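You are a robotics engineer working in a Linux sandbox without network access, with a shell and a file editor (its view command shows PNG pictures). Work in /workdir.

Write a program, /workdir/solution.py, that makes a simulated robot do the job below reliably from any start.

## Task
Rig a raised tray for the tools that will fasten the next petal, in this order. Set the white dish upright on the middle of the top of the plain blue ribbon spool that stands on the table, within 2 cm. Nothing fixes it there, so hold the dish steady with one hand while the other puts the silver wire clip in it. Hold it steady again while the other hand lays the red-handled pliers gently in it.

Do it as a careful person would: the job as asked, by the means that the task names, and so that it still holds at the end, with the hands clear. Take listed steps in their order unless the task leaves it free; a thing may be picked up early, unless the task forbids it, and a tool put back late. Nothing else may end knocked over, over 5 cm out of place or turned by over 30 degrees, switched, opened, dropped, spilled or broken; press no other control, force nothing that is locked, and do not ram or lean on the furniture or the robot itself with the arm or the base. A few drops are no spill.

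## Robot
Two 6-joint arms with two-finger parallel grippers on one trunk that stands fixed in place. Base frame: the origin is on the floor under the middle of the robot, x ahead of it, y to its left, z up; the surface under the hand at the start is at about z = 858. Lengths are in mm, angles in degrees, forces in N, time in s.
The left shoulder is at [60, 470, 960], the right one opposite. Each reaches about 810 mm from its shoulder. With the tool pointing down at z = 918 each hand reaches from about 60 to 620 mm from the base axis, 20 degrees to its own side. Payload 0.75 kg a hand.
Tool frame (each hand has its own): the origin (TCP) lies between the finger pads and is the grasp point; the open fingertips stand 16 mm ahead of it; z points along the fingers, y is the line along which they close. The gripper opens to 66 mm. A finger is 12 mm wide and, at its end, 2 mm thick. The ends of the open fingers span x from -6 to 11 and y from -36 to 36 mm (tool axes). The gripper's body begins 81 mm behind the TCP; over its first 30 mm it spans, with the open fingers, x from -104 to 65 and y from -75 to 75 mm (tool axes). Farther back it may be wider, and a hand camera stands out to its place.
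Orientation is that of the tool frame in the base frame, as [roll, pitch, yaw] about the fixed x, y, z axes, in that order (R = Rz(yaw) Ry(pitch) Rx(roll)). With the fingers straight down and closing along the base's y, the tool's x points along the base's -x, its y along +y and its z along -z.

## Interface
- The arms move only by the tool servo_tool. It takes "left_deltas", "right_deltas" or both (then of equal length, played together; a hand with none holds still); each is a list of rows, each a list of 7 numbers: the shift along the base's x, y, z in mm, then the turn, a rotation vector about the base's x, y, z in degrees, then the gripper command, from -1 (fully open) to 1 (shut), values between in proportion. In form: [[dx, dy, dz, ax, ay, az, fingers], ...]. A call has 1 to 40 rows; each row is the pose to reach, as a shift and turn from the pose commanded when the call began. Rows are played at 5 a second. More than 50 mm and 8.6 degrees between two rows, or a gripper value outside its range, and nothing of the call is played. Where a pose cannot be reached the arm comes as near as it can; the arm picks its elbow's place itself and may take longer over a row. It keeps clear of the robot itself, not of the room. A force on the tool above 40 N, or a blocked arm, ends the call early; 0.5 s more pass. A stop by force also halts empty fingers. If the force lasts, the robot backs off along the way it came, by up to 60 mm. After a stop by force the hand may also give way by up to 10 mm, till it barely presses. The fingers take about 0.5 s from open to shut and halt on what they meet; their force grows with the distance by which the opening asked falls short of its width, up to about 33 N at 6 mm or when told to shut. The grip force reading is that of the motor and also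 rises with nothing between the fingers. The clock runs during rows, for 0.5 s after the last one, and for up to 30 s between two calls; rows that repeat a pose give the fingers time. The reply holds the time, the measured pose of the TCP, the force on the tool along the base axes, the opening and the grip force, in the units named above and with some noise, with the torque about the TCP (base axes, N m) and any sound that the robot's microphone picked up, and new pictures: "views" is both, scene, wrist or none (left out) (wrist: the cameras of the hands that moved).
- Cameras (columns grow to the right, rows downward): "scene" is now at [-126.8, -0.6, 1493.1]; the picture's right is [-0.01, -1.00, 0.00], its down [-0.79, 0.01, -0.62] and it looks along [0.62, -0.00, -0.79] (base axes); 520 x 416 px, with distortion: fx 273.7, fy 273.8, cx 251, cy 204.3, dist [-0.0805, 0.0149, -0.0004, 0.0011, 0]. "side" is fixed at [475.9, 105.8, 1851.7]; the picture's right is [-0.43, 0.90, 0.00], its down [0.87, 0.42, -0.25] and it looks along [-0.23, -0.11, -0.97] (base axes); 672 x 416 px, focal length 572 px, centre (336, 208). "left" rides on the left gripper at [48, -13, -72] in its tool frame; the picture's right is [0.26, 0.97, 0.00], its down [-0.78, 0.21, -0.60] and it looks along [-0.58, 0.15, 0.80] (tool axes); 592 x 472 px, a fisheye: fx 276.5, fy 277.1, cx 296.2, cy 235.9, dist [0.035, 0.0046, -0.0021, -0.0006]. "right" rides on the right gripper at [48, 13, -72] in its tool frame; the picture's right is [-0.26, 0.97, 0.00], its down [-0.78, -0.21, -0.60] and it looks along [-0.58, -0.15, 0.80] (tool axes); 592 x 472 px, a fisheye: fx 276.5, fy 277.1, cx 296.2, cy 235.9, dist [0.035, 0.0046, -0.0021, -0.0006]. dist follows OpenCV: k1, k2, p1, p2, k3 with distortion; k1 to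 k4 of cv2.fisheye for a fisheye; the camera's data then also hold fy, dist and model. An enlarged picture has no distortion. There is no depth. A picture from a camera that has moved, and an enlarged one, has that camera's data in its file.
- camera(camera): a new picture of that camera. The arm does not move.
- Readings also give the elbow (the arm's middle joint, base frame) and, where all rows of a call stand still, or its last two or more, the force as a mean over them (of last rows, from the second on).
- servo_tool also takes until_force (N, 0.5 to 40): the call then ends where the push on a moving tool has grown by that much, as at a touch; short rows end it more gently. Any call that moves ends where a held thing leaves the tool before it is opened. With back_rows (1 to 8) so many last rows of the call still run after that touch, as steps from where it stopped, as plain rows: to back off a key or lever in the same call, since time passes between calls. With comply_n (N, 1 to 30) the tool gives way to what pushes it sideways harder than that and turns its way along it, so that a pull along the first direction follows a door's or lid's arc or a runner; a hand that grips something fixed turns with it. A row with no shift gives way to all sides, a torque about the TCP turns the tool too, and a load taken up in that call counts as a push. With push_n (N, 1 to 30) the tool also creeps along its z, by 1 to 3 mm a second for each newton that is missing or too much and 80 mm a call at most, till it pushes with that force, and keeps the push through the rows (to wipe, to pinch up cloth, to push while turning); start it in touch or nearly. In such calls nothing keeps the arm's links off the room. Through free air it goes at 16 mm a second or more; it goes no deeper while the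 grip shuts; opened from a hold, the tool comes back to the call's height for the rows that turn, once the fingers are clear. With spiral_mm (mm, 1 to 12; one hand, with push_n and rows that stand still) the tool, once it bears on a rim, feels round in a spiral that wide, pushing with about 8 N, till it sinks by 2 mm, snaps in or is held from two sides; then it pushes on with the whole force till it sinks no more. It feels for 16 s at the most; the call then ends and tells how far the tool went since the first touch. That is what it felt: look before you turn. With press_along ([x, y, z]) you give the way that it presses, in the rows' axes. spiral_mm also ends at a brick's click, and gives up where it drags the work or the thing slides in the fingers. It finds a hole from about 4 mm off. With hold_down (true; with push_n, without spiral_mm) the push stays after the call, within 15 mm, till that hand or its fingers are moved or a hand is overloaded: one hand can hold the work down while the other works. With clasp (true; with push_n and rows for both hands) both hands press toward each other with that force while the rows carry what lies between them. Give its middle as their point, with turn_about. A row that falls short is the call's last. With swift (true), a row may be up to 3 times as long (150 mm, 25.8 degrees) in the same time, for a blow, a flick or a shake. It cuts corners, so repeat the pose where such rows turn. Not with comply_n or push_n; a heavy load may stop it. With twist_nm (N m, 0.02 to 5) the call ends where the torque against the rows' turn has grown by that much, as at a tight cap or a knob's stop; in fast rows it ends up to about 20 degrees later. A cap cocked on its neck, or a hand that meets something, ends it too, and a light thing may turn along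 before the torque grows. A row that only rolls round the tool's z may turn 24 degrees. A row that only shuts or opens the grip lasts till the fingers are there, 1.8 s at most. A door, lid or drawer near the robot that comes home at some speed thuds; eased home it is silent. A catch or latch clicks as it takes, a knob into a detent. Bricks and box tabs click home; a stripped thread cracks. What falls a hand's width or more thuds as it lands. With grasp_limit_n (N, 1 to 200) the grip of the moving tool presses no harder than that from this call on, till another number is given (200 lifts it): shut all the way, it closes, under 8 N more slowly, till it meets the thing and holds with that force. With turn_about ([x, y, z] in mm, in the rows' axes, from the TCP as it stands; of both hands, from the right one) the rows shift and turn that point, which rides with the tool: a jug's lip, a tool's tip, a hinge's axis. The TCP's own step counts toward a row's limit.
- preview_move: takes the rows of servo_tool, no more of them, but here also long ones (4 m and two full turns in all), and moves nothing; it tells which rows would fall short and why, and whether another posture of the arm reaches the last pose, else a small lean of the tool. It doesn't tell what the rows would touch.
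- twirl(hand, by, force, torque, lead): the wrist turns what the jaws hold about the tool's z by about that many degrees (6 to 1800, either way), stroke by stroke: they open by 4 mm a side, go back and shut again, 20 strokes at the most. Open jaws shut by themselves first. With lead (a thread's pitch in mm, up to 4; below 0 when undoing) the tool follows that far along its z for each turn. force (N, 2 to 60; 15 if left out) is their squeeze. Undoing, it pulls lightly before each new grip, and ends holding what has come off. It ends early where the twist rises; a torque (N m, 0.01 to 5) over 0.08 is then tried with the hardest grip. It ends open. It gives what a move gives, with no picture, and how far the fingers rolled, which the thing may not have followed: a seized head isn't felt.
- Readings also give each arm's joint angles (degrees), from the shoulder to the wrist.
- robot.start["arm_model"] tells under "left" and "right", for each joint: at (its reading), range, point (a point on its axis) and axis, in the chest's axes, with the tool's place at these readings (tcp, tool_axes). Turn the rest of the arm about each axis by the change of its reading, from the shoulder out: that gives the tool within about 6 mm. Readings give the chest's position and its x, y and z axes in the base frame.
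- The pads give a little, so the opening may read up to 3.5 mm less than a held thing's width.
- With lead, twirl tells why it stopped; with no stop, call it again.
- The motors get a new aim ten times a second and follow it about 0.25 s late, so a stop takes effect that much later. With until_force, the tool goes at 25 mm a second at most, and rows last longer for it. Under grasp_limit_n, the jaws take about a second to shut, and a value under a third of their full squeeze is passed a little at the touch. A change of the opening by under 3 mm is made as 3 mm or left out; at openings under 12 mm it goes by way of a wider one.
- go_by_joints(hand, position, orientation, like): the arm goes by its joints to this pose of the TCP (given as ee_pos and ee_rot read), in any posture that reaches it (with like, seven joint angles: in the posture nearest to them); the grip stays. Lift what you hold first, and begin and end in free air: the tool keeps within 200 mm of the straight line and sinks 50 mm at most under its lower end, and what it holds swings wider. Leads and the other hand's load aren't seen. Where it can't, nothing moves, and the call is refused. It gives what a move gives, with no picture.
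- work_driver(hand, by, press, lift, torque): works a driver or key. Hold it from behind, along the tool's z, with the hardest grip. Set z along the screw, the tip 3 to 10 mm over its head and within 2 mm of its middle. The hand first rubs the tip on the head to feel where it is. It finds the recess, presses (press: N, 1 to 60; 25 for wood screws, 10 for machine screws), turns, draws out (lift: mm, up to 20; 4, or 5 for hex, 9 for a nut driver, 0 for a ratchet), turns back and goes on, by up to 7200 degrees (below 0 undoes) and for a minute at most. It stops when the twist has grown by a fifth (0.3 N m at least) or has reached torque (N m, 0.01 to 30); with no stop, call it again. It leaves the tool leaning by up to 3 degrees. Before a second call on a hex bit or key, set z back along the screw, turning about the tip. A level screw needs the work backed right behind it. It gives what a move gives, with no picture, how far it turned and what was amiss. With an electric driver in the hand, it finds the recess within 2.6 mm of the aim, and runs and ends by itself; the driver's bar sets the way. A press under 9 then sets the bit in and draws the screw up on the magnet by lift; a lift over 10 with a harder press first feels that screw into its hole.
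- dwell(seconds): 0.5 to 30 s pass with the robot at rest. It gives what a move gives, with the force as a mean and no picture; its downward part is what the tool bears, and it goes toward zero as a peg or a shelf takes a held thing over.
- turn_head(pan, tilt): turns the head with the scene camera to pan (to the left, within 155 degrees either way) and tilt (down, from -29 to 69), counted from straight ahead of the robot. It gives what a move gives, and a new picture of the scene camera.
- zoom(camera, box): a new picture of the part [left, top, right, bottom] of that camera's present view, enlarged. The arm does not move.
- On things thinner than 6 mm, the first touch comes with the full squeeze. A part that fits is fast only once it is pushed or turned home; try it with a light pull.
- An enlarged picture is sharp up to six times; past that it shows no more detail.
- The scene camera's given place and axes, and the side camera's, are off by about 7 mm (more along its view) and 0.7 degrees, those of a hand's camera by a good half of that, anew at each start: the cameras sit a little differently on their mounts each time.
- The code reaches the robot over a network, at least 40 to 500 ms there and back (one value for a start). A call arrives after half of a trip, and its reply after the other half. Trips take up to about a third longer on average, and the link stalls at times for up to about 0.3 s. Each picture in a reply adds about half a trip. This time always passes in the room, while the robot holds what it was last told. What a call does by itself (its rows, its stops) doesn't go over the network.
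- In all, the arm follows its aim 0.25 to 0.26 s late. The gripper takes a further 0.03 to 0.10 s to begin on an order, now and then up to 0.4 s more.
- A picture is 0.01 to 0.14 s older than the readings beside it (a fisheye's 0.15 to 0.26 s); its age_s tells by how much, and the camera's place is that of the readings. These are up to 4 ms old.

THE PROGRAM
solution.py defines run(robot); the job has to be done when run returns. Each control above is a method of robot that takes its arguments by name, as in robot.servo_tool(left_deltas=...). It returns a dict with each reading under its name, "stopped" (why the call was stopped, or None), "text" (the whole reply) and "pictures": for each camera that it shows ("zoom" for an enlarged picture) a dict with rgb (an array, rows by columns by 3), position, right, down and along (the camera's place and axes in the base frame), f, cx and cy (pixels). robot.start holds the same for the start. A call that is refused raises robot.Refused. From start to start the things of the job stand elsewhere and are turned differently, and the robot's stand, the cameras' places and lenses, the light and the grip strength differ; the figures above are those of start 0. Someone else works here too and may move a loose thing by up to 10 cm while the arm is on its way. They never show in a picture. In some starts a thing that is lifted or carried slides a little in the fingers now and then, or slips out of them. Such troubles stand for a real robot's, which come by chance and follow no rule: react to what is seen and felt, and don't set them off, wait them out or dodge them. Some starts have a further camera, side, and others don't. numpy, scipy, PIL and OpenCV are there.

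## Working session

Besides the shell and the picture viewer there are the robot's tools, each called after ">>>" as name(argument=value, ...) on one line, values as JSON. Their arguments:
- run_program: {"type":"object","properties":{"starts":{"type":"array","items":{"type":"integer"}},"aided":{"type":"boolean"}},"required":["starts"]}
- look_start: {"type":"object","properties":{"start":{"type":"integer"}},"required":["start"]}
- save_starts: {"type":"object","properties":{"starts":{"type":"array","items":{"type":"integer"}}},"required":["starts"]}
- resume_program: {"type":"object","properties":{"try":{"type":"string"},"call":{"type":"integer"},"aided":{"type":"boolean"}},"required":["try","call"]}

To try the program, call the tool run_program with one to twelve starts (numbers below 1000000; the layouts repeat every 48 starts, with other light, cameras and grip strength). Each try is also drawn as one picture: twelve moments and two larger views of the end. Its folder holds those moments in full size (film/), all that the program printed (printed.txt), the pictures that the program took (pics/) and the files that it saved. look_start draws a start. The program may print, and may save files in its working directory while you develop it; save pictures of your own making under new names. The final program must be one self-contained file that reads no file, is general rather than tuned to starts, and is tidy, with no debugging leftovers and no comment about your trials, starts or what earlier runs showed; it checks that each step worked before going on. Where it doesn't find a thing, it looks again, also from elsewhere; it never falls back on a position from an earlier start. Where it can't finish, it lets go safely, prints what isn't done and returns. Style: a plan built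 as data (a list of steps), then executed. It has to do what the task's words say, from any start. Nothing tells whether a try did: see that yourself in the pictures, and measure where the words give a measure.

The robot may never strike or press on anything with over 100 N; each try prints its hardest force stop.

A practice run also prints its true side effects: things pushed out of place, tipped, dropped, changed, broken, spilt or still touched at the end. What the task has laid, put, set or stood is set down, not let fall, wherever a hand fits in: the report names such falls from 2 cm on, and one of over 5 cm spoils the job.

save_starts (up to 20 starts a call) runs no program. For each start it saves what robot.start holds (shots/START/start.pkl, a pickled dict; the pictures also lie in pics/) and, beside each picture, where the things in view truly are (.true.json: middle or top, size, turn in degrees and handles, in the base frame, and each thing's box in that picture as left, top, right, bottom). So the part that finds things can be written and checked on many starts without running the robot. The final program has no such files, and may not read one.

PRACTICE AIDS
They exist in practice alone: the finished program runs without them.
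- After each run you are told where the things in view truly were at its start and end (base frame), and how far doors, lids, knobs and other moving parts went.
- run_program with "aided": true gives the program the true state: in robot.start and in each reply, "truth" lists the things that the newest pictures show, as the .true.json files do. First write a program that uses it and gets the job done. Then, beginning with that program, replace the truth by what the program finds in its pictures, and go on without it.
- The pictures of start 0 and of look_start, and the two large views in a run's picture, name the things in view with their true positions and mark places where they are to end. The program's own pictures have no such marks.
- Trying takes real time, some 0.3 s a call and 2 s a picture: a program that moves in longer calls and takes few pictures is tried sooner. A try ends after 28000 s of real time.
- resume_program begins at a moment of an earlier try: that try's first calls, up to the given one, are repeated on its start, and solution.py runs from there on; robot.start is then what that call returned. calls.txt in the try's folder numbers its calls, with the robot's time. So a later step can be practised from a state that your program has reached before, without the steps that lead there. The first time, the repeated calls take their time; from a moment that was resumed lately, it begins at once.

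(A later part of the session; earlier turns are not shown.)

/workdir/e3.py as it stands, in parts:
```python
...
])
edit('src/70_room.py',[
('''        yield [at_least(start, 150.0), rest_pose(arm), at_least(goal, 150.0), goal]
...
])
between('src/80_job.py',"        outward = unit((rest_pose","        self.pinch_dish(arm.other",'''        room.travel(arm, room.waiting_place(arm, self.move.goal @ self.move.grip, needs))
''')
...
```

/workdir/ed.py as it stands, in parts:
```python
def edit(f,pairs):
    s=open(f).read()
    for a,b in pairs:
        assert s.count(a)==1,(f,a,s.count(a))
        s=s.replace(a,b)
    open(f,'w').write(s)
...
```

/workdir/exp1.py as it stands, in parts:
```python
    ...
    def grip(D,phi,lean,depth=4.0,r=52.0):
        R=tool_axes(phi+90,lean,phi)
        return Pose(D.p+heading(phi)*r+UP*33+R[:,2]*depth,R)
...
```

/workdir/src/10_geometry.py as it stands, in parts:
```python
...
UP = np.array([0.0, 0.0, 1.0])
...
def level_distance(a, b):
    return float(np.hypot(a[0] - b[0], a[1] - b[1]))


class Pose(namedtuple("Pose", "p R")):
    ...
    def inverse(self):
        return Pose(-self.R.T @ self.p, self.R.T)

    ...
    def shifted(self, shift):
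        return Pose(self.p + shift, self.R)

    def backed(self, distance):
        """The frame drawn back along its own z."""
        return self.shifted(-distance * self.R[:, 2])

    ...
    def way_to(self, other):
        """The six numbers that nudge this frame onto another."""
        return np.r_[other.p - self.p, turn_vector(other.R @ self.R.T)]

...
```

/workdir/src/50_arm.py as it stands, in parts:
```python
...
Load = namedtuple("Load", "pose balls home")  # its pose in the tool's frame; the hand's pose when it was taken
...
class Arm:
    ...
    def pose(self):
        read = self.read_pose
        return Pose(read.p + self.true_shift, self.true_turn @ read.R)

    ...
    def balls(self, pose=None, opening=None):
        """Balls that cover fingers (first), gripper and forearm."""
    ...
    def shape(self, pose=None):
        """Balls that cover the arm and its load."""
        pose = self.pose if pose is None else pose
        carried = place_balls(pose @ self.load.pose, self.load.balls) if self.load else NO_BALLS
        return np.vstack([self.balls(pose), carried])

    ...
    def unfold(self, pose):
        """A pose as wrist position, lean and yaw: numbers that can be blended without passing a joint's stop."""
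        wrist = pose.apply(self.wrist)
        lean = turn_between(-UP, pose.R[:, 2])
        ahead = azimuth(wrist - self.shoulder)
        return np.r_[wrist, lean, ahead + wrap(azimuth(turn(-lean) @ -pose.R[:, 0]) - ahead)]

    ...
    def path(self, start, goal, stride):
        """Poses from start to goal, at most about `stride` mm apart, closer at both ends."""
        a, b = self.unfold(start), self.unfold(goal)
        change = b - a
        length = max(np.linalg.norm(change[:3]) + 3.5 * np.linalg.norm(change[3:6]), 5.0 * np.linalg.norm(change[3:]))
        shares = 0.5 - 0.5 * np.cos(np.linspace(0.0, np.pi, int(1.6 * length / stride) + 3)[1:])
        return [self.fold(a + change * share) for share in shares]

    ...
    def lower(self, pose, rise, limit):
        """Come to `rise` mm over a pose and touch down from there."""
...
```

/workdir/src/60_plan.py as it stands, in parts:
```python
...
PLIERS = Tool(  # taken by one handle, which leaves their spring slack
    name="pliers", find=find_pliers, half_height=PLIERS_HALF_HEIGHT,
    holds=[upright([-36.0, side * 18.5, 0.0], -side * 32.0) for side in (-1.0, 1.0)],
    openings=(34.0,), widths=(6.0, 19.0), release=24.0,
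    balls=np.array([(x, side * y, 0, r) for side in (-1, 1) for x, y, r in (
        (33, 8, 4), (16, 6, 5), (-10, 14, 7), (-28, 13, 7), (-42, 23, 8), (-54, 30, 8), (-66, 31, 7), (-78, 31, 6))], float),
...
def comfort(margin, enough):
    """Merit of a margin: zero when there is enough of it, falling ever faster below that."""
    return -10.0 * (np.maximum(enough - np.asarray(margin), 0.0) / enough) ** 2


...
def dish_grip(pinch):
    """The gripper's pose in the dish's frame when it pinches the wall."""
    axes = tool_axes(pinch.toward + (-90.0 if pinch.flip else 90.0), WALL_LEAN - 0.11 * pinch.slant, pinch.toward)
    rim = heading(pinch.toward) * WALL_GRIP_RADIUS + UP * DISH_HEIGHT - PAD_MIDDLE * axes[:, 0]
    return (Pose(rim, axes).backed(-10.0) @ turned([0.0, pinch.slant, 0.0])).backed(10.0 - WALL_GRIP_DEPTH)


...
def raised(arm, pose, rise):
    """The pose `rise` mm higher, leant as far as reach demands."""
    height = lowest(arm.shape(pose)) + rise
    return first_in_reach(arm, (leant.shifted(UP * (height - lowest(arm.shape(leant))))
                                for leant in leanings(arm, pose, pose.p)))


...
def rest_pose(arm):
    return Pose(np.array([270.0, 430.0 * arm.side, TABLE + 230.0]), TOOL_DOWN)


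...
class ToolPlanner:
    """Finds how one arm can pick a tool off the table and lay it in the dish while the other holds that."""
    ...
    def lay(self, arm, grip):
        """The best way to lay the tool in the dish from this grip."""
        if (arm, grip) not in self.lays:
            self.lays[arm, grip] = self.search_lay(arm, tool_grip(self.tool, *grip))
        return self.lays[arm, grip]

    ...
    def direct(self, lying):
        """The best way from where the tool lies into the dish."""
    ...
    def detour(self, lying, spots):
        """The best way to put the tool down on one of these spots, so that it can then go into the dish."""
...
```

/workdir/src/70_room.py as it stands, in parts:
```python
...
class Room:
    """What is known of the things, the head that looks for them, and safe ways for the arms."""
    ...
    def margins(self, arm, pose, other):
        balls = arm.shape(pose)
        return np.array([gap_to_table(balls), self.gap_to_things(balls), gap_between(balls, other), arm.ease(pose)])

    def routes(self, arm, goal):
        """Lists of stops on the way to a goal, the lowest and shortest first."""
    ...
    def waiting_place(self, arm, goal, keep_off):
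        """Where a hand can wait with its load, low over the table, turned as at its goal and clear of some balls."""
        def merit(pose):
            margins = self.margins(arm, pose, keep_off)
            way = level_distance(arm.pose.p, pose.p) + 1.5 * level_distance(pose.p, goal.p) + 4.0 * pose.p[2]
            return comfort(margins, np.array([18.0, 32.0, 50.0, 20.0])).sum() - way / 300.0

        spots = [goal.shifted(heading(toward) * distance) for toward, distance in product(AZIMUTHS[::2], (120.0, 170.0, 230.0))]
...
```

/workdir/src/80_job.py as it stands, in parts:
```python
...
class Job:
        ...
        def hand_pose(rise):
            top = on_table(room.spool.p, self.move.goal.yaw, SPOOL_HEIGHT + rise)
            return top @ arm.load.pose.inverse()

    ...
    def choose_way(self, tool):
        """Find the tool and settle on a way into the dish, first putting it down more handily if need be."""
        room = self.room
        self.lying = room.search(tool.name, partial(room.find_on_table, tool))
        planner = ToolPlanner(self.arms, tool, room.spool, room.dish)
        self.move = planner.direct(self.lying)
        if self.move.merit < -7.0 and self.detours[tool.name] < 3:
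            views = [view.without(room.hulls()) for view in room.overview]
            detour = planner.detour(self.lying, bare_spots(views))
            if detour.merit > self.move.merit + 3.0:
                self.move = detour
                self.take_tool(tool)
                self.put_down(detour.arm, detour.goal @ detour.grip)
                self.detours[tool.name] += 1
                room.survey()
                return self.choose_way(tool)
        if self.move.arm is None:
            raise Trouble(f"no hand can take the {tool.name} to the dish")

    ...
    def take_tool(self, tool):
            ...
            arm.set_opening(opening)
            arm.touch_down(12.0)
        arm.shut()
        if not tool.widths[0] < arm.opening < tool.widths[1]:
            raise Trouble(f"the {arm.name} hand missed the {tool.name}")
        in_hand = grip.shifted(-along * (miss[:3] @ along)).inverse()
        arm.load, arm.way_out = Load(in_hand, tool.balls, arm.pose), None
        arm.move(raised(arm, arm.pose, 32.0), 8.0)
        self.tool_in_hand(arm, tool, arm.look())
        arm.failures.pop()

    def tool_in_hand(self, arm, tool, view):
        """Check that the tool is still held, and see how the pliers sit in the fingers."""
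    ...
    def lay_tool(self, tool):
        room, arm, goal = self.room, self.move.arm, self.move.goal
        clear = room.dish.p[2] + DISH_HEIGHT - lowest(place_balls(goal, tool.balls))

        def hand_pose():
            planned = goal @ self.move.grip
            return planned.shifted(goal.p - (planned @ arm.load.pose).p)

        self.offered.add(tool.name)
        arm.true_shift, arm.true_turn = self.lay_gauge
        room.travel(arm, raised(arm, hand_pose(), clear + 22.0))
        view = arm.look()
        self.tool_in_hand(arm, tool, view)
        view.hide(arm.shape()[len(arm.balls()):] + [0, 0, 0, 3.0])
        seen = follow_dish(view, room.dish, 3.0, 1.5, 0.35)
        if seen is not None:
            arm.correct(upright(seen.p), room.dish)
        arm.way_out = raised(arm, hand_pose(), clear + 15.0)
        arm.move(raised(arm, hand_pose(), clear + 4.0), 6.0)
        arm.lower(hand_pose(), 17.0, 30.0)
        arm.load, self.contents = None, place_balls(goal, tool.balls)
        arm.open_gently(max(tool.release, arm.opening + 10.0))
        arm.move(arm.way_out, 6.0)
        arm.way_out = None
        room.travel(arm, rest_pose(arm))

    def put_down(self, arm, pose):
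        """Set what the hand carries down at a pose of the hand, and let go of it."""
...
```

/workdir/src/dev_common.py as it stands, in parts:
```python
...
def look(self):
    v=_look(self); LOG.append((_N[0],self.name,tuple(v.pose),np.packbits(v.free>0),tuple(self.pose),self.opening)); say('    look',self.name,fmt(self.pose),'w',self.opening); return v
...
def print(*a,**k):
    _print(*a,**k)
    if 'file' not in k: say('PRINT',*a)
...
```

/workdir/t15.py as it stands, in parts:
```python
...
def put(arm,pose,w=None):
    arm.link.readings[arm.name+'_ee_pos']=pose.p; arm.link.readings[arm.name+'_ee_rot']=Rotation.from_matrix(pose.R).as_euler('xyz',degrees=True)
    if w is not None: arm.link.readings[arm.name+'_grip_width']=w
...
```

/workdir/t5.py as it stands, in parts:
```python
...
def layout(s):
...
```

```bash
cd /workdir && cat > t16.py <<'EOF'
from t15 import *
np.set_printoptions(precision=0,suppress=True,linewidth=200)
for s in map(int,sys.argv[1:]):
    left,right,sp,di,cl,pl=layout(s); arms=(left,right); tool=PLIERS; ly=pl
    dish=sp.shifted(UP*68); room=Room(left.link,arms); room.spool,room.dish=sp,dish
    for a in arms: put(a,rest_pose(a),30.); a.load=None
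    pn=ToolPlanner(arms,tool,sp,dish); m=pn.direct(ly); a=m.arm; b=a.other; lay=m.goal@m.grip
    put(a,ly@m.grip,12.); a.load=Load(m.grip.inverse(),tool.balls,a.pose); put(a,raised(a,a.pose,32.))
    hold=dish@dish_grip(m.pinch); needs=np.vstack([b.balls(p) for p in (hold,raised(b,hold.backed(45.),60.))])
    w=room.waiting_place(a,lay,needs)
    print(s,'merit',m.merit,'spool',sp.p,'pliers',ly.p,ly.yaw,'start',a.pose.p,a.unfold(a.pose),'wait',w.p,a.unfold(w),'lay',lay.p,a.unfold(lay))
    other=b.shape()
    print(' margins',room.margins(a,a.pose,other),room.margins(a,w,other))
    for stops in list(room.routes(a,w)):
        legs=[(x,y) for x,y in zip([a.pose]+stops,stops) if np.abs(x.way_to(y)).max()>2]
        poses=[p for leg in legs for p in a.path(*leg,30.)]
        M=np.array([room.margins(a,p,other) for p in poses]); print('  ',M.min(0), a.unfold(poses[M[:,3].argmin()]))
EOF
python3 t16.py 10 37
```

```text
10 merit -1.8043520534703885 spool [313.  -8. 858.] pliers [381. 165. 864.] 139.0 start [397. 123. 905.] [ 412.   76. 1099.   13.    4.   -0.  -73.] wait [394. 141. 910.] [ 358.  252. 1072.  -34.  -11.    0. -212.] lay [280.  14. 966.] [ 297.   73. 1156.  -17.    5.    0. -208.]
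 margins [ 30.  32. 392.  35.] [ 32.  47. 504.  18.]
   [ -7.  23. 390. -31.] [ 364.  232. 1075.  -29.   -9.    0. -196.]
   [  3.  27. 389. -29.] [ 362.  238. 1095.  -30.  -10.    0. -200.]
   [ 15.  30. 388. -31.] [ 362.  237. 1096.  -30.  -10.    0. -200.]
   [ 23.  32. 387. -34.] [ 363.  236. 1095.  -30.  -10.    0. -199.]
   [ 28.  32. 386. -31.] [ 363.  234. 1093.  -29.  -10.    0. -198.]
   [ 19.  33. 384. -29.] [ 362.  237. 1090.  -30.  -10.    0. -200.]
   [  7.  37. 384. -30.] [ 363.  236. 1088.  -30.  -10.    0. -199.]
   [  3.  27. 389. -30.] [ 356.  245. 1139.  -33.  -12.    0. -203.]
   [ 15.  30. 388. -32.] [ 356.  244. 1139.  -33.  -12.    0. -201.]
   [ 23.  32. 387. -33.] [ 356.  243. 1138.  -32.  -12.    0. -200.]
   [ 28.  32. 383. -30.] [ 356.  242. 1137.  -32.  -12.    0. -199.]
   [ 30.  33. 371. -33.] [ 355.  244. 1134.  -33.  -12.    0. -200.]
   [ 32.  36. 369. -33.] [ 356.  243. 1131.  -32.  -12.    0. -200.]
   [  3.  27. 389. -27.] [ 354.  246. 1173.  -33.  -13.    0. -201.]
   [ 15.  30. 388. -34.] [ 350.  250. 1169.  -35.  -14.    0. -202.]
   [ 23.  32. 387. -31.] [ 350.  249. 1168.  -35.  -14.    0. -201.]
   [ 28.  32. 379. -29.] [ 350.  248. 1166.  -35.  -14.    0. -200.]
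   [ 30.  33. 365. -32.] [ 348.  251. 1162.  -36.  -15.    0. -202.]
   [ 32.  34. 363. -33.] [ 348.  251. 1161.  -36.  -15.    0. -201.]
   [  3.  27. 389. -29.] [ 345.  257. 1198.  -38.  -16.    0. -205.]
   [ 15.  30. 388. -32.] [ 344.  258. 1197.  -38.  -16.    0. -204.]
   [ 23.  32. 387. -33.] [ 343.  257. 1196.  -38.  -16.    0. -202.]
   [ 28.  32. 378. -30.] [ 343.  255. 1194.  -37.  -16.    0. -201.]
   [ 30.  33. 363. -33.] [ 342.  258. 1191.  -38.  -17.    0. -202.]
   [ 32.  34. 361. -34.] [ 340.  259. 1190.  -38.  -17.    0. -201.]
   [  3.  27. 389. -28.] [ 338.  266. 1233.  -41.  -19.    0. -207.]
   [ 15.  30. 388. -31.] [ 336.  266. 1233.  -41.  -19.    0. -205.]
   [ 23.  32. 387. -34.] [ 336.  265. 1232.  -41.  -19.    0. -204.]
   [ 28.  32. 381. -29.] [ 335.  264. 1231.  -41.  -20.    0. -202.]
   [ 30.  33. 369. -34.] [ 333.  267. 1228.  -42.  -20.    0. -203.]
   [ 31.  33. 368. -33.] [ 330.  269. 1227.  -43.  -21.    0. -201.]
   [ 32.  34. 360. -30.] [ 341.  258. 1174.  -38.  -17.    0. -201.]
   [ 32.  34. 360. -31.] [ 342.  252. 1172.  -38.  -17.    0. -201.]
   [ 32.  34. 360. -29.] [ 341.  259. 1174.  -38.  -17.    0. -201.]
   [ 32.  34. 359. -32.] [ 343.  246. 1170.  -38.  -17.    0. -201.]
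   [ 32.  34. 360. -30.] [ 330.  287. 1179.  -39.  -17.    0. -196.]
37 merit -1.702962804675595 spool [339. -42. 858.] pliers [291. 265. 864.] 156.0 start [320. 228. 905.] [ 360.  169. 1091.   17.   12.   -0.  -56.] wait [ 281.  210. 1009.] [ 218.  348. 1138.  -45.  -21.    0. -211.] lay [305. -19. 965.] [ 301.   51. 1152.  -20.   -1.    0. -207.]
 margins [ 30.  82. 483.  75.] [130. 168. 522.  18.]
   [  5.  80. 469. -31.] [ 233.  329. 1133.  -39.  -17.    0. -194.]
   [-19.  79. 472. -31.] [ 243.  317. 1076.  -35.  -16.    0. -180.]
   [  1.  80. 469. -28.] [ 232.  331. 1136.  -39.  -18.    0. -196.]
   [ 16.  80. 467. -30.] [ 232.  331. 1140.  -39.  -18.    0. -196.]
   [ 26.  81. 464. -32.] [ 232.  330. 1140.  -39.  -17.    0. -195.]
   [ 29.  81. 459. -33.] [ 233.  329. 1137.  -39.  -17.    0. -195.]
   [ 14.  84. 465. -32.] [ 233.  329. 1135.  -39.  -17.    0. -194.]
   [-19.  79. 472. -28.] [ 234.  328. 1143.  -38.  -17.    0. -193.]
   [  1.  80. 469. -34.] [ 232.  331. 1150.  -39.  -18.    0. -196.]
   [ 16.  80. 467. -33.] [ 232.  331. 1150.  -39.  -18.    0. -196.]
   [ 26.  81. 459. -33.] [ 232.  330. 1147.  -39.  -17.    0. -195.]
   [ 29.  81. 449. -32.] [ 233.  329. 1144.  -39.  -17.    0. -195.]
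   [ 36.  84. 453. -33.] [ 233.  329. 1140.  -39.  -17.    0. -194.]
   [-19.  79. 472. -32.] [ 230.  333. 1157.  -40.  -18.    0. -198.]
   [  1.  80. 469. -29.] [ 232.  331. 1159.  -39.  -18.    0. -196.]
   [ 16.  80. 467. -30.] [ 232.  331. 1156.  -39.  -18.    0. -196.]
   [ 26.  81. 456. -30.] [ 232.  330. 1153.  -39.  -17.    0. -195.]
   [ 29.  81. 445. -30.] [ 233.  329. 1149.  -39.  -17.    0. -195.]
   [ 35.  84. 447. -31.] [ 233.  329. 1144.  -39.  -17.    0. -194.]
   [-19.  79. 472. -29.] [ 227.  337. 1187.  -42.  -19.    0. -198.]
   [  1.  80. 469. -30.] [ 226.  338. 1186.  -42.  -20.    0. -198.]
   [ 16.  80. 467. -30.] [ 226.  337. 1184.  -42.  -20.    0. -197.]
   [ 26.  81. 456. -29.] [ 227.  337. 1180.  -42.  -20.    0. -197.]
   [ 29.  81. 443. -31.] [ 225.  339. 1174.  -43.  -20.    0. -198.]
   [ 34.  83. 442. -31.] [ 225.  339. 1170.  -43.  -20.    0. -198.]
   [-19.  79. 472. -32.] [ 217.  349. 1225.  -48.  -23.    0. -202.]
   [  1.  80. 469. -31.] [ 217.  348. 1228.  -48.  -23.    0. -200.]
   [ 16.  80. 467. -31.] [ 217.  348. 1226.  -48.  -24.    0. -199.]
   [ 26.  81. 456. -30.] [ 217.  348. 1223.  -48.  -24.    0. -198.]
   [ 29.  81. 442. -29.] [ 215.  351. 1217.  -49.  -24.    0. -201.]
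   [ 34.  83. 440. -29.] [ 218.  347. 1215.  -48.  -24.    0. -197.]
   [ 35.  83. 437. -32.] [ 229.  332. 1163.  -40.  -18.    0. -197.]
   [ 35.  83. 445. -32.] [ 245.  335. 1162.  -39.  -17.    0. -194.]
   [ 35.  83. 429. -31.] [ 228.  331. 1163.  -40.  -18.    0. -197.]
   [ 35.  83. 452. -33.] [ 220.  349. 1158.  -45.  -21.    0. -188.]
   [ 35.  83. 452. -33.] [ 222.  355. 1169.  -42.  -19.    0. -193.]
```

```bash
cd /workdir && cat > e4.py <<'EOF'
from ed import *
edit('src/70_room.py',[
("""            margins = self.margins(arm, pose, keep_off)
            way = level_distance(arm.pose.p, pose.p) + 1.5 * level_distance(pose.p, goal.p) + 4.0 * pose.p[2]
            return comfort(margins, np.array([18.0, 32.0, 50.0, 20.0])).sum() - way / 300.0
""","""            margins = np.r_[self.margins(arm, pose, keep_off), min(map(arm.ease, arm.path(pose, goal, 90.0)))]
            way = level_distance(arm.pose.p, pose.p) + 1.5 * level_distance(pose.p, goal.p) + 4.0 * pose.p[2]
            return comfort(margins, np.array([18.0, 32.0, 50.0, 20.0, 10.0])).sum() - way / 300.0
"""),
])
edit('src/80_job.py',[
("""        self.tool_in_hand(arm, tool, arm.look())
        arm.failures.pop()
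""","""        self.tool_in_hand(arm, tool, arm.look())
"""),
("""                self.put_down(detour.arm, detour.goal @ detour.grip)
""","""                self.put_down(detour.arm, detour.goal @ detour.grip)
                detour.arm.failures.pop()
"""),
("""        arm.lower(hand_pose(), 17.0, 30.0)
""","""        arm.lower(hand_pose(), 17.0, 30.0)
        arm.failures.pop()
"""),
])
EOF
python3 e4.py && ./build.sh && (python3 t15.py $(seq 0 2 47) > p0.txt & python3 t15.py $(seq 1 2 47) > p1.txt; wait) ; sort -n p0.txt p1.txt | cut -c1-220
```

```text
1871 solution.py
 0  -3.4 l tw  15 wait [286. 191.] h32 m[ 32.  64. 101.  83.] top 32 top 130 |  -1.8 l tw  53 wait [443. 169.] h32 m[ 32.  44. 129.  65.] top 45 top 130 19s
 1  -4.9 r tw  34 wait [367.  32.] h32 m[32. 36. 48. 23.] top 32 top 130 |  -2.3 l tw  -5 wait [416. 157.] h32 m[32. 34. 92. 20.] top 32 top 130 11s
 2  -3.4 l tw  -3 wait [290. 101.] h32 m[ 32.  36. 119.  37.] top 32 top 130 |  -1.6 l tw 142 wait [332. 202.] h32 m[ 32.  78. 167.  66.] top 32 top 130 10s
 3  -4.0 l tw 121 wait [321. 214.] h32 m[32. 38. 71. 58.] top 95 top 130 |  -4.6 l tw 203 wait [331. 247.] h32 m[32. 29. 71. 89.] top 45 top 150 10s
 4  -7.8 r tw  34 wait [309.  -3.] h32 m[32. 38. 82. 36.] top 32 top 130 |  -1.8 l tw 119 wait [409. 189.] h32 m[ 32.  29. 122.  77.] top 32 top 130 13s
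 5  -4.5 l tw-122 wait [305.  31.] h32 m[32. 39. 51. 45.] top 45 top 130 |  -2.5 l tw -49 wait [324. 121.] h32 m[ 32.  47. 133.  19.] top 32 top 130 6s
 6  -3.8 r tw  49 wait [ 382. -212.] h32 m[32. 39. 51. 96.] top 130 top 130 |  -6.1 l tw  97 wait [410. 104.] h32 m[ 32.  75. 145.  25.] top 45 top 130 8s
 7  -3.5 l tw -18 wait [355. 127.] h32 m[32. 39. 95. 86.] top 32 top 130 |  -1.2 l tw  37 wait [395. 156.] h32 m[ 32.  40. 132.  60.] top 34 top 130 14s
 8  -3.6 l tw  71 wait [352. 159.] h32 m[32. 38. 71. 84.] top 32 top 130 |  -1.5 l tw 106 wait [440. 204.] h32 m[ 32.  40. 132.  65.] top 32 top 130 11s
 9  -4.0 l tw 114 wait [417. 153.] h32 m[ 32.  34. 117.  75.] top 32 top 130 |  -2.6 l tw 164 wait [446. 176.] h32 m[ 32.  44. 129.  82.] top 45 top 130 8s
10  -3.4 l tw  -8 wait [305. 116.] h32 m[32. 43. 83. 88.] top 32 top 130 |  -1.8 l tw-135 wait [490. 108.] h32 m[ 32.  91. 122.  22.] top 45 top 198 17s
11  -3.6 l tw -40 wait [336. 116.] h32 m[32. 43. 95. 96.] top 32 top 130 |  -1.2 l tw  -5 wait [383. 146.] h32 m[ 32.  34. 127.  68.] top 32 top 130 14s
12  -3.5 r tw  51 wait [317. -20.] h32 m[32. 39. 51. 48.] top 32 top 130 |  -2.4 l tw -59 wait [410. 164.] h32 m[ 32.  34. 109.  88.] top 45 top 130 9s
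13  -3.0 r tw  30 wait [ 345. -159.] h32 m[32. 38. 71. 83.] top 130 top 130 |  -2.6 l tw  75 wait [370. 102.] h32 m[ 32.  40. 120.  68.] top 32 top 130 8s
14  -4.4 l tw -22 wait [339.  41.] h32 m[32. 39. 51. 48.] top 32 top 130 |  -2.7 l tw  96 wait [497. 213.] h32 m[ 32.  75. 158.  56.] top 45 top 130 6s
15  -5.0 l tw  31 wait [381.  75.] h32 m[ 32.  34. 114.  30.] top 32 top 130 |  -2.1 l tw  36 wait [445. 124.] h32 m[ 32.  40. 132.  59.] top 32 top 130 7s
16  -3.7 l tw  88 wait [369. 201.] h32 m[32. 43. 83. 76.] top 32 top 130 |  -1.4 l tw  42 wait [345. 279.] h32 m[ 32.  75. 151.  94.] top 35 top 130 11s
17  -4.1 l tw -10 wait [450.  32.] h32 m[32. 37. 85. 40.] top 32 top 130 |  -1.2 l tw   9 wait [460. 170.] h32 m[ 32. 104. 174.  15.] top 54 top 150 7s
18  -3.9 l tw  15 wait [312.  23.] h32 m[32. 39. 51. 47.] top 32 top 130 |  -2.7 l tw-120 wait [282.  62.] h32 m[32. 37. 92. 45.] top 32 top 123 6s
19  -3.4 l tw -27 wait [366. 172.] h32 m[32. 43. 83. 98.] top 32 top 130 |  -2.4 l tw -64 wait [407. 200.] h32 m[ 32.  40. 120.  95.] top 45 top 130 14s
20  -3.6 l tw  -1 wait [365. 113.] h32 m[ 32.  34. 109.  53.] top 32 top 130 |  -2.6 l tw -66 wait [327. 121.] h32 m[ 32.  47. 133.  18.] top 32 top 130 5s
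21  -5.2 l tw -74 wait [373. 128.] h32 m[32. 37. 87. 65.] top 32 top 130 |  -3.0 l tw -25 wait [392. 187.] h32 m[32. 29. 87. 88.] top 32 top 130 5s
22  -5.2 l tw 157 wait [368. 208.] h32 m[ 32.  31.  70. 100.] top 130 top 130 |  -2.2 l tw  54 wait [445. 284.] h32 m[ 32.  69. 148.  92.] top 45 top 123 9s
23  -3.6 l tw  83 wait [376. 143.] h32 m[32. 39. 95. 90.] top 32 top 130 |  -1.5 l tw 118 wait [416. 172.] h32 m[ 32.  40. 132.  64.] top 32 top 130 10s
24  -3.6 l tw -31 wait [417. 112.] h32 m[ 32.  36. 129.  71.] top 32 top 130 |  -1.9 l tw  93 wait [395. 140.] h32 m[ 32.  44. 129.  72.] top 45 top 130 7s
25  -3.9 l tw  -9 wait [409. 103.] h32 m[ 32.  39. 101.  54.] top 32 top 130 |  -1.9 l tw  48 wait [398. 190.] h32 m[ 32.  78. 168.  81.] top 32 top 130 4s
26  -3.8 l tw   4 wait [316.  26.] h32 m[ 32.  33. 126.  39.] top 32 top 130 |  -2.1 l tw -50 wait [374.  95.] h32 m[ 32.  44. 128.  45.] top 33 top 130 10s
27  -3.4 l tw  -3 wait [315.  56.] h32 m[ 32.  43. 110.  33.] top 32 top 130 |  -2.4 l tw  39 wait [366.  85.] h32 m[ 32.  40. 120.  74.] top 34 top 130 11s
28  -4.0 l tw -70 wait [324. 147.] h32 m[32. 39. 51. 98.] top 32 top 130 |  -2.0 l tw 192 wait [425. 154.] h32 m[ 32.  40. 132.  40.] top 46 top 130 10s
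29 detour(-13)  -5.5 l tw -80 wait [370. -40.] h32 m[32. 36. 48. 25.] top 45 top 130 |  -4.0 l tw  38 wait [403. 113.] h32 m[ 32.  34. 126.  42.] top 34 top 130 17s
30  -4.6 r tw  19 wait [ 406. -177.] h32 m[32. 36. 55. 86.] top 95 top 130 |  -2.7 l tw -62 wait [331.  24.] h32 m[ 32.  29. 120.  27.] top 45 top 130 9s
31  -5.2 r tw-245 wait [369. -55.] h32 m[32. 31. 56. 47.] top 45 top 130 |  -2.3 l tw  15 wait [416. 122.] h32 m[32. 34. 92. 24.] top 32 top 130 8s
32  -3.9 l tw -40 wait [403. 201.] h32 m[32. 36. 65. 88.] top 130 top 130 |  -2.6 l tw -87 wait [263. 216.] h32 m[32. 75. 95. 67.] top 45 top 130 8s
33  -3.6 l tw  29 wait [350. 121.] h32 m[ 32.  34. 109.  54.] top 32 top 130 |  -1.5 l tw  27 wait [441. 166.] h32 m[ 32.  40. 132.  65.] top 34 top 130 12s
34  -8.5 r tw   4 wait [388. -91.] h32 m[32. 39. 51. 40.] top 32 top 130 |  -3.3 l tw -90 wait [443. 127.] h32 m[ 32.  44. 127.  58.] top 45 top 130 9s
35  -3.4 l tw  31 wait [374. 118.] h32 m[ 32.  36. 107.  76.] top 32 top 130 |  -1.2 l tw  62 wait [364. 153.] h32 m[ 32.  40. 132.  57.] top 35 top 130 12s
36  -3.5 l tw -66 wait [303. 164.] h32 m[32. 43. 83. 86.] top 32 top 130 |  -1.1 l tw  -4 wait [403. 168.] h32 m[ 32.  40. 132.  57.] top 32 top 130 12s
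37  -3.4 l tw -22 wait [274.  66.] h32 m[ 32.  36. 119.  46.] top 32 top 130 |  -1.7 l tw-151 wait [459. 152.] h130 m[130. 122. 146.  24.] top 130 top 150 13s
38  -3.4 l tw -17 wait [359. 171.] h32 m[32. 38. 71. 85.] top 45 top 130 |  -2.0 l tw  62 wait [438. 205.] h32 m[ 32.  33. 117.  90.] top 45 top 130 13s
39  -3.2 r tw -15 wait [286.  40.] h32 m[32. 43. 95. 54.] top 32 top 130 |  -1.7 l tw  99 wait [440. 175.] h32 m[ 32.  40. 132.  69.] top 32 top 130 11s
40 detour(-13)  -4.6 r tw  44 wait [ 417. -195.] h32 m[32. 36. 55. 88.] top 130 top 130 |  -5.8 l tw -84 wait [434.  62.] h32 m[ 32.  47. 134.  29.] top 45 top 130 15s
41  -5.5 l tw -58 wait [379.  96.] h32 m[32. 48. 98. 51.] top 32 top 130 |  -2.0 l tw   4 wait [450. 178.] h32 m[ 32.  34. 128.  58.] top 32 top 130 6s
42  -3.7 l tw  64 wait [449. 132.] h32 m[ 32.  33. 119.  61.] top 32 top 130 |  -2.4 l tw   6 wait [443. 164.] h32 m[ 32.  40. 120.  63.] top 32 top 130 9s
43  -9.0 l tw -46 wait [324.  14.] h32 m[ 32.  36. 128.  19.] top 32 top 130 |  -3.1 l tw  63 wait [357.  56.] h32 m[ 32.  40. 130.  48.] top 32 top 130 14s
44  -4.5 l tw  21 wait [324.  30.] h32 m[32. 34. 96. 25.] top 32 top 130 |  -2.5 l tw  34 wait [359.  54.] h32 m[ 32.  44. 129.  69.] top 34 top 130 8s
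45  -3.8 r tw  94 wait [ 393. -225.] h32 m[32. 39. 51. 96.] top 130 top 130 | detour(-9)  -3.3 r tw -42 wait [ 265. -186.] h32 m[32. 75. 68. 52.] top 49 top 130 14s
46  -5.7 l tw -31 wait [391.  99.] h32 m[32. 43. 84. 47.] top 32 top 130 |  -2.4 l tw  20 wait [418. 165.] h32 m[32. 34. 92. 20.] top 32 top 130 6s
47  -3.5 r tw  10 wait [289. -43.] h32 m[32. 39. 51. 41.] top 32 top 130 |  -1.6 l tw  68 wait [437. 142.] h32 m[ 32.  40. 132.  59.] top 33 top 130 15s
```

>>> run_program(starts=[8,6,10,37,12,13,17,18], aided=true)

```text
start 8: the program ran to its end; ended at 488 s after 213 calls; force stops 0; side effects: none; picture: runs/019_start8/film.png
truly, at the start (base frame, mm): sprinkle dish middle [309.0, -199.0, 875.0], turned 97.0 degrees; spare plain ribbon spool middle [409.0, 50.0, 892.0], turned 71.0 degrees; wire clip middle [283.0, 223.0, 863.0], turned 169.0 degrees; needle nose pliers middle [397.0, 330.0, 864.0], turned -160.0 degrees; wire clip jaw middle [280.0, 232.0, 863.0], turned to -0.0 degrees (shut 0.0, open 30.0); pliers handle middle [391.0, 371.0, 864.0], turned to -0.0 degrees (shut 0.0, open 17.0); left mouse button middle [647.0, 405.0, 884.0], slid to -0.0 (shut 0.0, open 1.0); right mouse button middle [644.0, 433.0, 884.0], slid to -0.0 (shut 0.0, open 1.0)
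truly, at the end (base frame, mm): sprinkle dish middle [407.0, 47.0, 943.0], turned 99.0 degrees; spare plain ribbon spool middle [409.0, 50.0, 892.0], turned 71.0 degrees; wire clip middle [412.0, 40.0, 938.0], turned -122.0 degrees; needle nose pliers middle [409.0, 67.0, 958.0], turned -73.0 degrees; pliers handle middle [369.0, 62.0, 964.0], turned to -0.0 degrees (shut 0.0, open 17.0); wire clip jaw middle [403.0, 41.0, 938.0], turned to -0.0 degrees (shut 0.0, open 30.0); right mouse button middle [644.0, 433.0, 884.0], slid to -0.0 (shut 0.0, open 1.0); left mouse button middle [647.0, 405.0, 884.0], slid to -0.0 (shut 0.0, open 1.0); red hat mesh square middle [630.0, -544.0, 885.0], its own corners [[497.0, -505.0, 921.0], [501.0, -586.0, 936.0], [763.0, -578.0, 939.0], [759.0, -491.0, 922.0]], 54% lying open
truly, parts that move: wire clip jaw turns from 0 (shut) to 30 (open) degrees: -0 at the start, -0 to -0 on the way, -0 at the end; pliers handle turns from 0 (shut) to 17 (open) degrees: -0 at the start, -0 to 3 on the way, -0 at the end; left mouse button slides from 0 (shut) to 1 (open) mm: -0 at the start, -0 to -0 on the way, -0 at the end; right mouse button slides from 0 (shut) to 1 (open) mm: -0 at the start, -0 to -0 on the way, -0 at the end; scroll wheel turns from 0 (shut) to 360 (open) degrees: 0 at the start, 0 to 0 on the way, 0 at the end
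Trouble: the dish is not where it was.
Trouble: the left arm was stopped in row 9 (left hand): the held thing left the tool; the commanded pose is now the measured one.
Trouble: the left arm was stopped in row 9 (left hand): the held thing left the tool; the commanded pose is now the measured one.
Done: the dish stands on the spool with the clip and the pliers in it.

start 6: the program ran to its end; ended at 454 s after 187 calls; force stops 0; side effects: none; picture: runs/019_start6/film.png
truly, at the start (base frame, mm): sprinkle dish middle [275.0, -222.0, 875.0], turned 100.0 degrees; spare plain ribbon spool middle [439.0, -106.0, 893.0], turned -97.0 degrees; wire clip middle [335.0, 26.0, 863.0], turned 45.0 degrees; needle nose pliers middle [346.0, 248.0, 864.0], turned 137.0 degrees; wire clip jaw middle [343.0, 23.0, 863.0], turned to -0.0 degrees (shut 0.0, open 30.0); pliers handle middle [380.0, 272.0, 864.0], turned to -0.0 degrees (shut 0.0, open 17.0); left mouse button middle [647.0, 305.0, 884.0], slid to -0.0 (shut 0.0, open 1.0); scroll wheel middle [641.0, 319.0, 881.0], turned to 0.0 degrees (shut 0.0, open 360.0); right mouse button middle [644.0, 333.0, 884.0], slid to -0.0 (shut 0.0, open 1.0); computer mouse middle [674.0, 322.0, 878.0], turned -84.0 degrees
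truly, at the end (base frame, mm): sprinkle dish middle [434.0, -101.0, 943.0], turned 95.0 degrees; spare plain ribbon spool middle [438.0, -105.0, 893.0], turned -96.0 degrees; wire clip middle [428.0, -104.0, 939.0], turned 111.0 degrees; needle nose pliers middle [455.0, -93.0, 960.0], turned -121.0 degrees; wire clip jaw middle [434.0, -98.0, 939.0], turned to -0.0 degrees (shut 0.0, open 30.0); blue tub lid middle [600.0, 575.0, 916.0], turned -82.0 degrees; pliers handle middle [424.0, -65.0, 964.0], turned to -0.0 degrees (shut 0.0, open 17.0); snowflake sprinkles tub middle [600.0, 575.0, 888.0], turned -82.0 degrees
truly, parts that move: wire clip jaw turns from 0 (shut) to 30 (open) degrees: -0 at the start, -0 to -0 on the way, -0 at the end; pliers handle turns from 0 (shut) to 17 (open) degrees: -0 at the start, -0 to -0 on the way, -0 at the end; left mouse button slides from 0 (shut) to 1 (open) mm: -0 at the start, -0 to -0 on the way, -0 at the end; scroll wheel turns from 0 (shut) to 360 (open) degrees: 0 at the start, 0 to 0 on the way, 0 at the end; right mouse button slides from 0 (shut) to 1 (open) mm: -0 at the start, -0 to -0 on the way, -0 at the end
Trouble: the left arm was stopped in row 13 (left hand): the held thing left the tool; the commanded pose is now the measured one.
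Done: the dish stands on the spool with the clip and the pliers in it.

start 10: the program ran to its end; ended at 425 s after 182 calls; force stops 0; side effects: none; picture: runs/019_start10/film.png
truly, at the start (base frame, mm): sprinkle dish middle [354.0, -210.0, 875.0], turned 151.0 degrees; spare plain ribbon spool middle [313.0, -8.0, 892.0], turned 80.0 degrees; wire clip middle [294.0, 121.0, 863.0], turned 56.0 degrees; needle nose pliers middle [388.0, 138.0, 864.0], turned 128.0 degrees; wire clip jaw middle [303.0, 119.0, 863.0], turned to -0.0 degrees (shut 0.0, open 30.0); pliers handle middle [425.0, 156.0, 864.0], turned to -0.0 degrees (shut 0.0, open 17.0)
truly, at the end (base frame, mm): sprinkle dish middle [318.0, -19.0, 943.0], turned 146.0 degrees; spare plain ribbon spool middle [313.0, -9.0, 892.0], turned 80.0 degrees; wire clip middle [319.0, -14.0, 938.0], turned 48.0 degrees; needle nose pliers middle [298.0, -10.0, 958.0], turned 0.0 degrees; pliers handle middle [291.0, -50.0, 964.0], turned to -0.0 degrees (shut 0.0, open 17.0); blue tub lid middle [600.0, 625.0, 916.0], turned -82.0 degrees; wire clip jaw middle [327.0, -17.0, 938.0], turned to -0.0 degrees (shut 0.0, open 30.0); right mouse button middle [644.0, 383.0, 884.0], slid to -0.0 (shut 0.0, open 1.0); scroll wheel middle [641.0, 368.0, 881.0], turned to 0.0 degrees (shut 0.0, open 360.0); snowflake sprinkles tub middle [600.0, 625.0, 888.0], turned -82.0 degrees; left mouse button middle [647.0, 355.0, 884.0], slid to -0.0 (shut 0.0, open 1.0); red hat mesh square middle [630.0, -594.0, 885.0], its own corners [[497.0, -555.0, 921.0], [501.0, -636.0, 936.0], [763.0, -628.0, 939.0], [759.0, -541.0, 922.0]], 54% lying open
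truly, parts that move: wire clip jaw turns from 0 (shut) to 30 (open) degrees: -0 at the start, -0 to 6.2 on the way, -0 at the end; pliers handle turns from 0 (shut) to 17 (open) degrees: -0 at the start, -0 to -0 on the way, -0 at the end; right mouse button slides from 0 (shut) to 1 (open) mm: -0 at the start, -0 to -0 on the way, -0 at the end; scroll wheel turns from 0 (shut) to 360 (open) degrees: 0 at the start, 0 to 0 on the way, 0 at the end; left mouse button slides from 0 (shut) to 1 (open) mm: -0 at the start, -0 to -0 on the way, -0 at the end
Done: the dish stands on the spool with the clip and the pliers in it.

start 37: the program ran to its end; ended at 746 s after 336 calls; force stops 0; side effects: none; picture: runs/019_start37/film.png
truly, at the start (base frame, mm): sprinkle dish middle [380.0, -277.0, 875.0], turned -124.0 degrees; spare plain ribbon spool middle [339.0, -42.0, 892.0], turned 50.0 degrees; wire clip middle [260.0, 55.0, 863.0], turned -14.0 degrees; needle nose pliers middle [305.0, 241.0, 864.0], turned 145.0 degrees; wire clip jaw middle [261.0, 46.0, 863.0], turned to -0.0 degrees (shut 0.0, open 30.0); pliers handle middle [335.0, 269.0, 864.0], turned to -0.0 degrees (shut 0.0, open 17.0)
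truly, at the end (base frame, mm): sprinkle dish middle [347.0, -44.0, 943.0], turned -122.0 degrees; spare plain ribbon spool middle [339.0, -42.0, 892.0], turned 50.0 degrees; wire clip middle [351.0, -40.0, 938.0], turned -43.0 degrees; needle nose pliers middle [312.0, 244.0, 864.0], turned 145.0 degrees; pliers handle middle [343.0, 272.0, 864.0], turned to -0.0 degrees (shut 0.0, open 17.0); scroll wheel middle [641.0, 369.0, 881.0], turned to 0.0 degrees (shut 0.0, open 360.0); right mouse button middle [644.0, 383.0, 884.0], slid to -0.0 (shut 0.0, open 1.0); left mouse button middle [647.0, 355.0, 884.0], slid to -0.0 (shut 0.0, open 1.0); blue tub lid middle [600.0, 625.0, 916.0], turned -82.0 degrees; computer mouse middle [674.0, 372.0, 878.0], turned -84.0 degrees; snowflake sprinkles tub middle [600.0, 625.0, 888.0], turned -82.0 degrees; wire clip jaw middle [348.0, -48.0, 938.0], turned to -0.0 degrees (shut 0.0, open 30.0); wooden dowel middle [715.0, 420.0, 876.0], turned 155.0 degrees; red hat mesh square middle [630.0, -594.0, 885.0], its own corners [[497.0, -555.0, 921.0], [501.0, -636.0, 936.0], [763.0, -628.0, 939.0], [759.0, -541.0, 922.0]], 54% lying open
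truly, parts that move: wire clip jaw turns from 0 (shut) to 30 (open) degrees: -0 at the start, -0 to -0 on the way, -0 at the end; pliers handle turns from 0 (shut) to 17 (open) degrees: -0 at the start, -0 to -0 on the way, -0 at the end; right mouse button slides from 0 (shut) to 1 (open) mm: -0 at the start, -0 to -0 on the way, -0 at the end; scroll wheel turns from 0 (shut) to 360 (open) degrees: 0 at the start, 0 to 0 on the way, 0 at the end; left mouse button slides from 0 (shut) to 1 (open) mm: -0 at the start, -0 to -0 on the way, -0 at the end
Trouble: the left hand does not get to its place.
While letting go: the left hand does not get to its place.
Trouble: the dish is not where it was.
Trouble: the dish is not where it was.
Trouble: the dish is not where it was.
Trouble: the dish is not where it was.
Trouble: the dish is not where it was.
Trouble: the dish is not where it was.
Trouble: the dish is not where it was.
Trouble: the dish is not where it was.
Trouble: the dish is not where it was.
Trouble: the dish is not where it was.
Trouble: the dish is not where it was.
Not done: the pliers lie in the dish.

start 12: the program ran to its end; ended at 420 s after 157 calls; force stops 0; side effects: none; picture: runs/019_start12/film.png
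truly, at the start (base frame, mm): sprinkle dish middle [355.0, -174.0, 875.0], turned 7.0 degrees; spare plain ribbon spool middle [434.0, 9.0, 892.0], turned -40.0 degrees; wire clip middle [303.0, -14.0, 863.0], turned 177.0 degrees; needle nose pliers middle [373.0, 145.0, 864.0], turned 18.0 degrees; pliers handle middle [377.0, 104.0, 864.0], turned to -0.0 degrees (shut 0.0, open 17.0); wire clip jaw middle [300.0, -6.0, 863.0], turned to -0.0 degrees (shut 0.0, open 30.0); left mouse button middle [647.0, 305.0, 884.0], slid to -0.0 (shut 0.0, open 1.0); scroll wheel middle [641.0, 318.0, 881.0], turned to 0.0 degrees (shut 0.0, open 360.0); right mouse button middle [644.0, 333.0, 884.0], slid to -0.0 (shut 0.0, open 1.0); computer mouse middle [674.0, 322.0, 878.0], turned -84.0 degrees
truly, at the end (base frame, mm): sprinkle dish middle [435.0, 9.0, 943.0], turned -3.0 degrees; spare plain ribbon spool middle [434.0, 9.0, 892.0], turned -40.0 degrees; wire clip middle [433.0, 4.0, 938.0], turned -131.0 degrees; needle nose pliers middle [416.0, 20.0, 958.0], turned 1.0 degrees; blue tub lid middle [600.0, 575.0, 916.0], turned -82.0 degrees; snowflake sprinkles tub middle [600.0, 575.0, 888.0], turned -82.0 degrees; right mouse button middle [644.0, 333.0, 884.0], slid to -0.0 (shut 0.0, open 1.0); scroll wheel middle [641.0, 318.0, 881.0], turned to 0.0 degrees (shut 0.0, open 360.0); left mouse button middle [647.0, 305.0, 884.0], slid to -0.0 (shut 0.0, open 1.0)
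truly, parts that move: pliers handle turns from 0 (shut) to 17 (open) degrees: -0 at the start, -0 to 0.6 on the way, -0 at the end; wire clip jaw turns from 0 (shut) to 30 (open) degrees: -0 at the start, -0 to 2.7 on the way, -0 at the end; left mouse button slides from 0 (shut) to 1 (open) mm: -0 at the start, -0 to -0 on the way, -0 at the end; scroll wheel turns from 0 (shut) to 360 (open) degrees: 0 at the start, 0 to 0 on the way, 0 at the end; right mouse button slides from 0 (shut) to 1 (open) mm: -0 at the start, -0 to -0 on the way, -0 at the end
Done: the dish stands on the spool with the clip and the pliers in it.

start 13: the program ran to its end; ended at 441 s after 157 calls; force stops 0; side effects: none; picture: runs/019_start13/film.png
truly, at the start (base frame, mm): sprinkle dish middle [406.0, -277.0, 875.0], turned 53.0 degrees; spare plain ribbon spool middle [402.0, -50.0, 892.0], turned -55.0 degrees; wire clip middle [286.0, 95.0, 863.0], turned 90.0 degrees; needle nose pliers middle [374.0, 141.0, 864.0], turned -104.0 degrees; wire clip jaw middle [294.0, 98.0, 863.0], turned to -0.0 degrees (shut 0.0, open 30.0); pliers handle middle [337.0, 159.0, 864.0], turned to -0.0 degrees (shut 0.0, open 17.0)
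truly, at the end (base frame, mm): sprinkle dish middle [404.0, -58.0, 943.0], turned 56.0 degrees; spare plain ribbon spool middle [405.0, -49.0, 892.0], turned -58.0 degrees; wire clip middle [394.0, -67.0, 938.0], turned 117.0 degrees; needle nose pliers middle [393.0, -43.0, 959.0], turned -35.0 degrees; pliers handle middle [364.0, -71.0, 964.0], turned to -0.0 degrees (shut 0.0, open 17.0); blue tub lid middle [600.0, 575.0, 916.0], turned -82.0 degrees; wire clip jaw middle [399.0, -60.0, 938.0], turned to -0.0 degrees (shut 0.0, open 30.0); snowflake sprinkles tub middle [600.0, 575.0, 888.0], turned -82.0 degrees; right mouse button middle [644.0, 333.0, 884.0], slid to -0.0 (shut 0.0, open 1.0)
truly, parts that move: wire clip jaw turns from 0 (shut) to 30 (open) degrees: -0 at the start, -0 to 3.7 on the way, -0 at the end; pliers handle turns from 0 (shut) to 17 (open) degrees: -0 at the start, -0 to -0 on the way, -0 at the end; right mouse button slides from 0 (shut) to 1 (open) mm: -0 at the start, -0 to -0 on the way, -0 at the end; left mouse button slides from 0 (shut) to 1 (open) mm: -0 at the start, -0 to -0 on the way, -0 at the end; scroll wheel turns from 0 (shut) to 360 (open) degrees: 0 at the start, 0 to 0 on the way, 0 at the end
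Done: the dish stands on the spool with the clip and the pliers in it.

start 17: the program ran to its end; ended at 522 s after 178 calls; force stops 0; side effects: none; picture: runs/019_start17/film.png
truly, at the start (base frame, mm): sprinkle dish middle [372.0, -331.0, 875.0], turned 12.0 degrees; spare plain ribbon spool middle [340.0, -24.0, 892.0], turned 23.0 degrees; wire clip middle [465.0, 47.0, 863.0], turned 82.0 degrees; needle nose pliers middle [335.0, 123.0, 864.0], turned -15.0 degrees; pliers handle middle [316.0, 86.0, 864.0], turned to -0.0 degrees (shut 0.0, open 17.0); wire clip jaw middle [473.0, 50.0, 863.0], turned to -0.0 degrees (shut 0.0, open 30.0)
truly, at the end (base frame, mm): sprinkle dish middle [342.0, -24.0, 943.0], turned 6.0 degrees; spare plain ribbon spool middle [340.0, -25.0, 892.0], turned 23.0 degrees; wire clip middle [339.0, -22.0, 938.0], turned 45.0 degrees; needle nose pliers middle [324.0, -13.0, 958.0], turned -10.0 degrees; pliers handle middle [310.0, -51.0, 964.0], turned to -0.0 degrees (shut 0.0, open 17.0); blue tub lid middle [600.0, 575.0, 916.0], turned -82.0 degrees; snowflake sprinkles tub middle [600.0, 575.0, 888.0], turned -82.0 degrees; wire clip jaw middle [347.0, -25.0, 938.0], turned to -0.0 degrees (shut 0.0, open 30.0); red jar lid middle [565.0, 695.0, 915.0], turned -90.0 degrees
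truly, parts that move: pliers handle turns from 0 (shut) to 17 (open) degrees: -0 at the start, -0 to -0 on the way, -0 at the end; wire clip jaw turns from 0 (shut) to 30 (open) degrees: -0 at the start, -0 to -0 on the way, -0 at the end; right mouse button slides from 0 (shut) to 1 (open) mm: -0 at the start, -0 to -0 on the way, -0 at the end; left mouse button slides from 0 (shut) to 1 (open) mm: -0 at the start, -0 to -0 on the way, -0 at the end; scroll wheel turns from 0 (shut) to 360 (open) degrees: 0 at the start, 0 to 0 on the way, 0 at the end
Trouble: the dish is not where it was.
Done: the dish stands on the spool with the clip and the pliers in it.

start 18: the program ran to its end; ended at 394 s after 172 calls; force stops 0; side effects: none; picture: runs/019_start18/film.png
truly, at the start (base frame, mm): sprinkle dish middle [378.0, -168.0, 875.0], turned -76.0 degrees; spare plain ribbon spool middle [429.0, -6.0, 892.0], turned 141.0 degrees; wire clip middle [313.0, 19.0, 863.0], turned 117.0 degrees; needle nose pliers middle [282.0, 132.0, 864.0], turned -53.0 degrees; pliers handle middle [244.0, 115.0, 864.0], turned to -0.0 degrees (shut 0.0, open 17.0); wire clip jaw middle [318.0, 26.0, 863.0], turned to -0.0 degrees (shut 0.0, open 30.0); left mouse button middle [647.0, 305.0, 884.0], slid to -0.0 (shut 0.0, open 1.0); scroll wheel middle [641.0, 319.0, 881.0], turned to 0.0 degrees (shut 0.0, open 360.0); right mouse button middle [644.0, 333.0, 884.0], slid to -0.0 (shut 0.0, open 1.0); computer mouse middle [674.0, 322.0, 878.0], turned -84.0 degrees
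truly, at the end (base frame, mm): sprinkle dish middle [431.0, -6.0, 943.0], turned -83.0 degrees; spare plain ribbon spool middle [429.0, -6.0, 892.0], turned 141.0 degrees; wire clip middle [427.0, -8.0, 938.0], turned 129.0 degrees; needle nose pliers middle [430.0, 16.0, 959.0], turned -60.0 degrees; blue tub lid middle [600.0, 575.0, 916.0], turned -82.0 degrees; snowflake sprinkles tub middle [600.0, 575.0, 888.0], turned -82.0 degrees; right mouse button middle [644.0, 333.0, 884.0], slid to -0.0 (shut 0.0, open 1.0); confetti sprinkles jar middle [565.0, 695.0, 888.0], turned -90.0 degrees; left mouse button middle [647.0, 305.0, 884.0], slid to -0.0 (shut 0.0, open 1.0); pliers handle middle [392.0, 2.0, 964.0], turned to -0.0 degrees (shut 0.0, open 17.0)
truly, parts that move: pliers handle turns from 0 (shut) to 17 (open) degrees: -0 at the start, -0 to 0.5 on the way, -0 at the end; wire clip jaw turns from 0 (shut) to 30 (open) degrees: -0 at the start, -0 to -0 on the way, -0 at the end; left mouse button slides from 0 (shut) to 1 (open) mm: -0 at the start, -0 to -0 on the way, -0 at the end; scroll wheel turns from 0 (shut) to 360 (open) degrees: 0 at the start, 0 to 0 on the way, 0 at the end; right mouse button slides from 0 (shut) to 1 (open) mm: -0 at the start, -0 to -0 on the way, -0 at the end
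Trouble: something has moved the pliers.
Done: the dish stands on the spool with the clip and the pliers in it.
```

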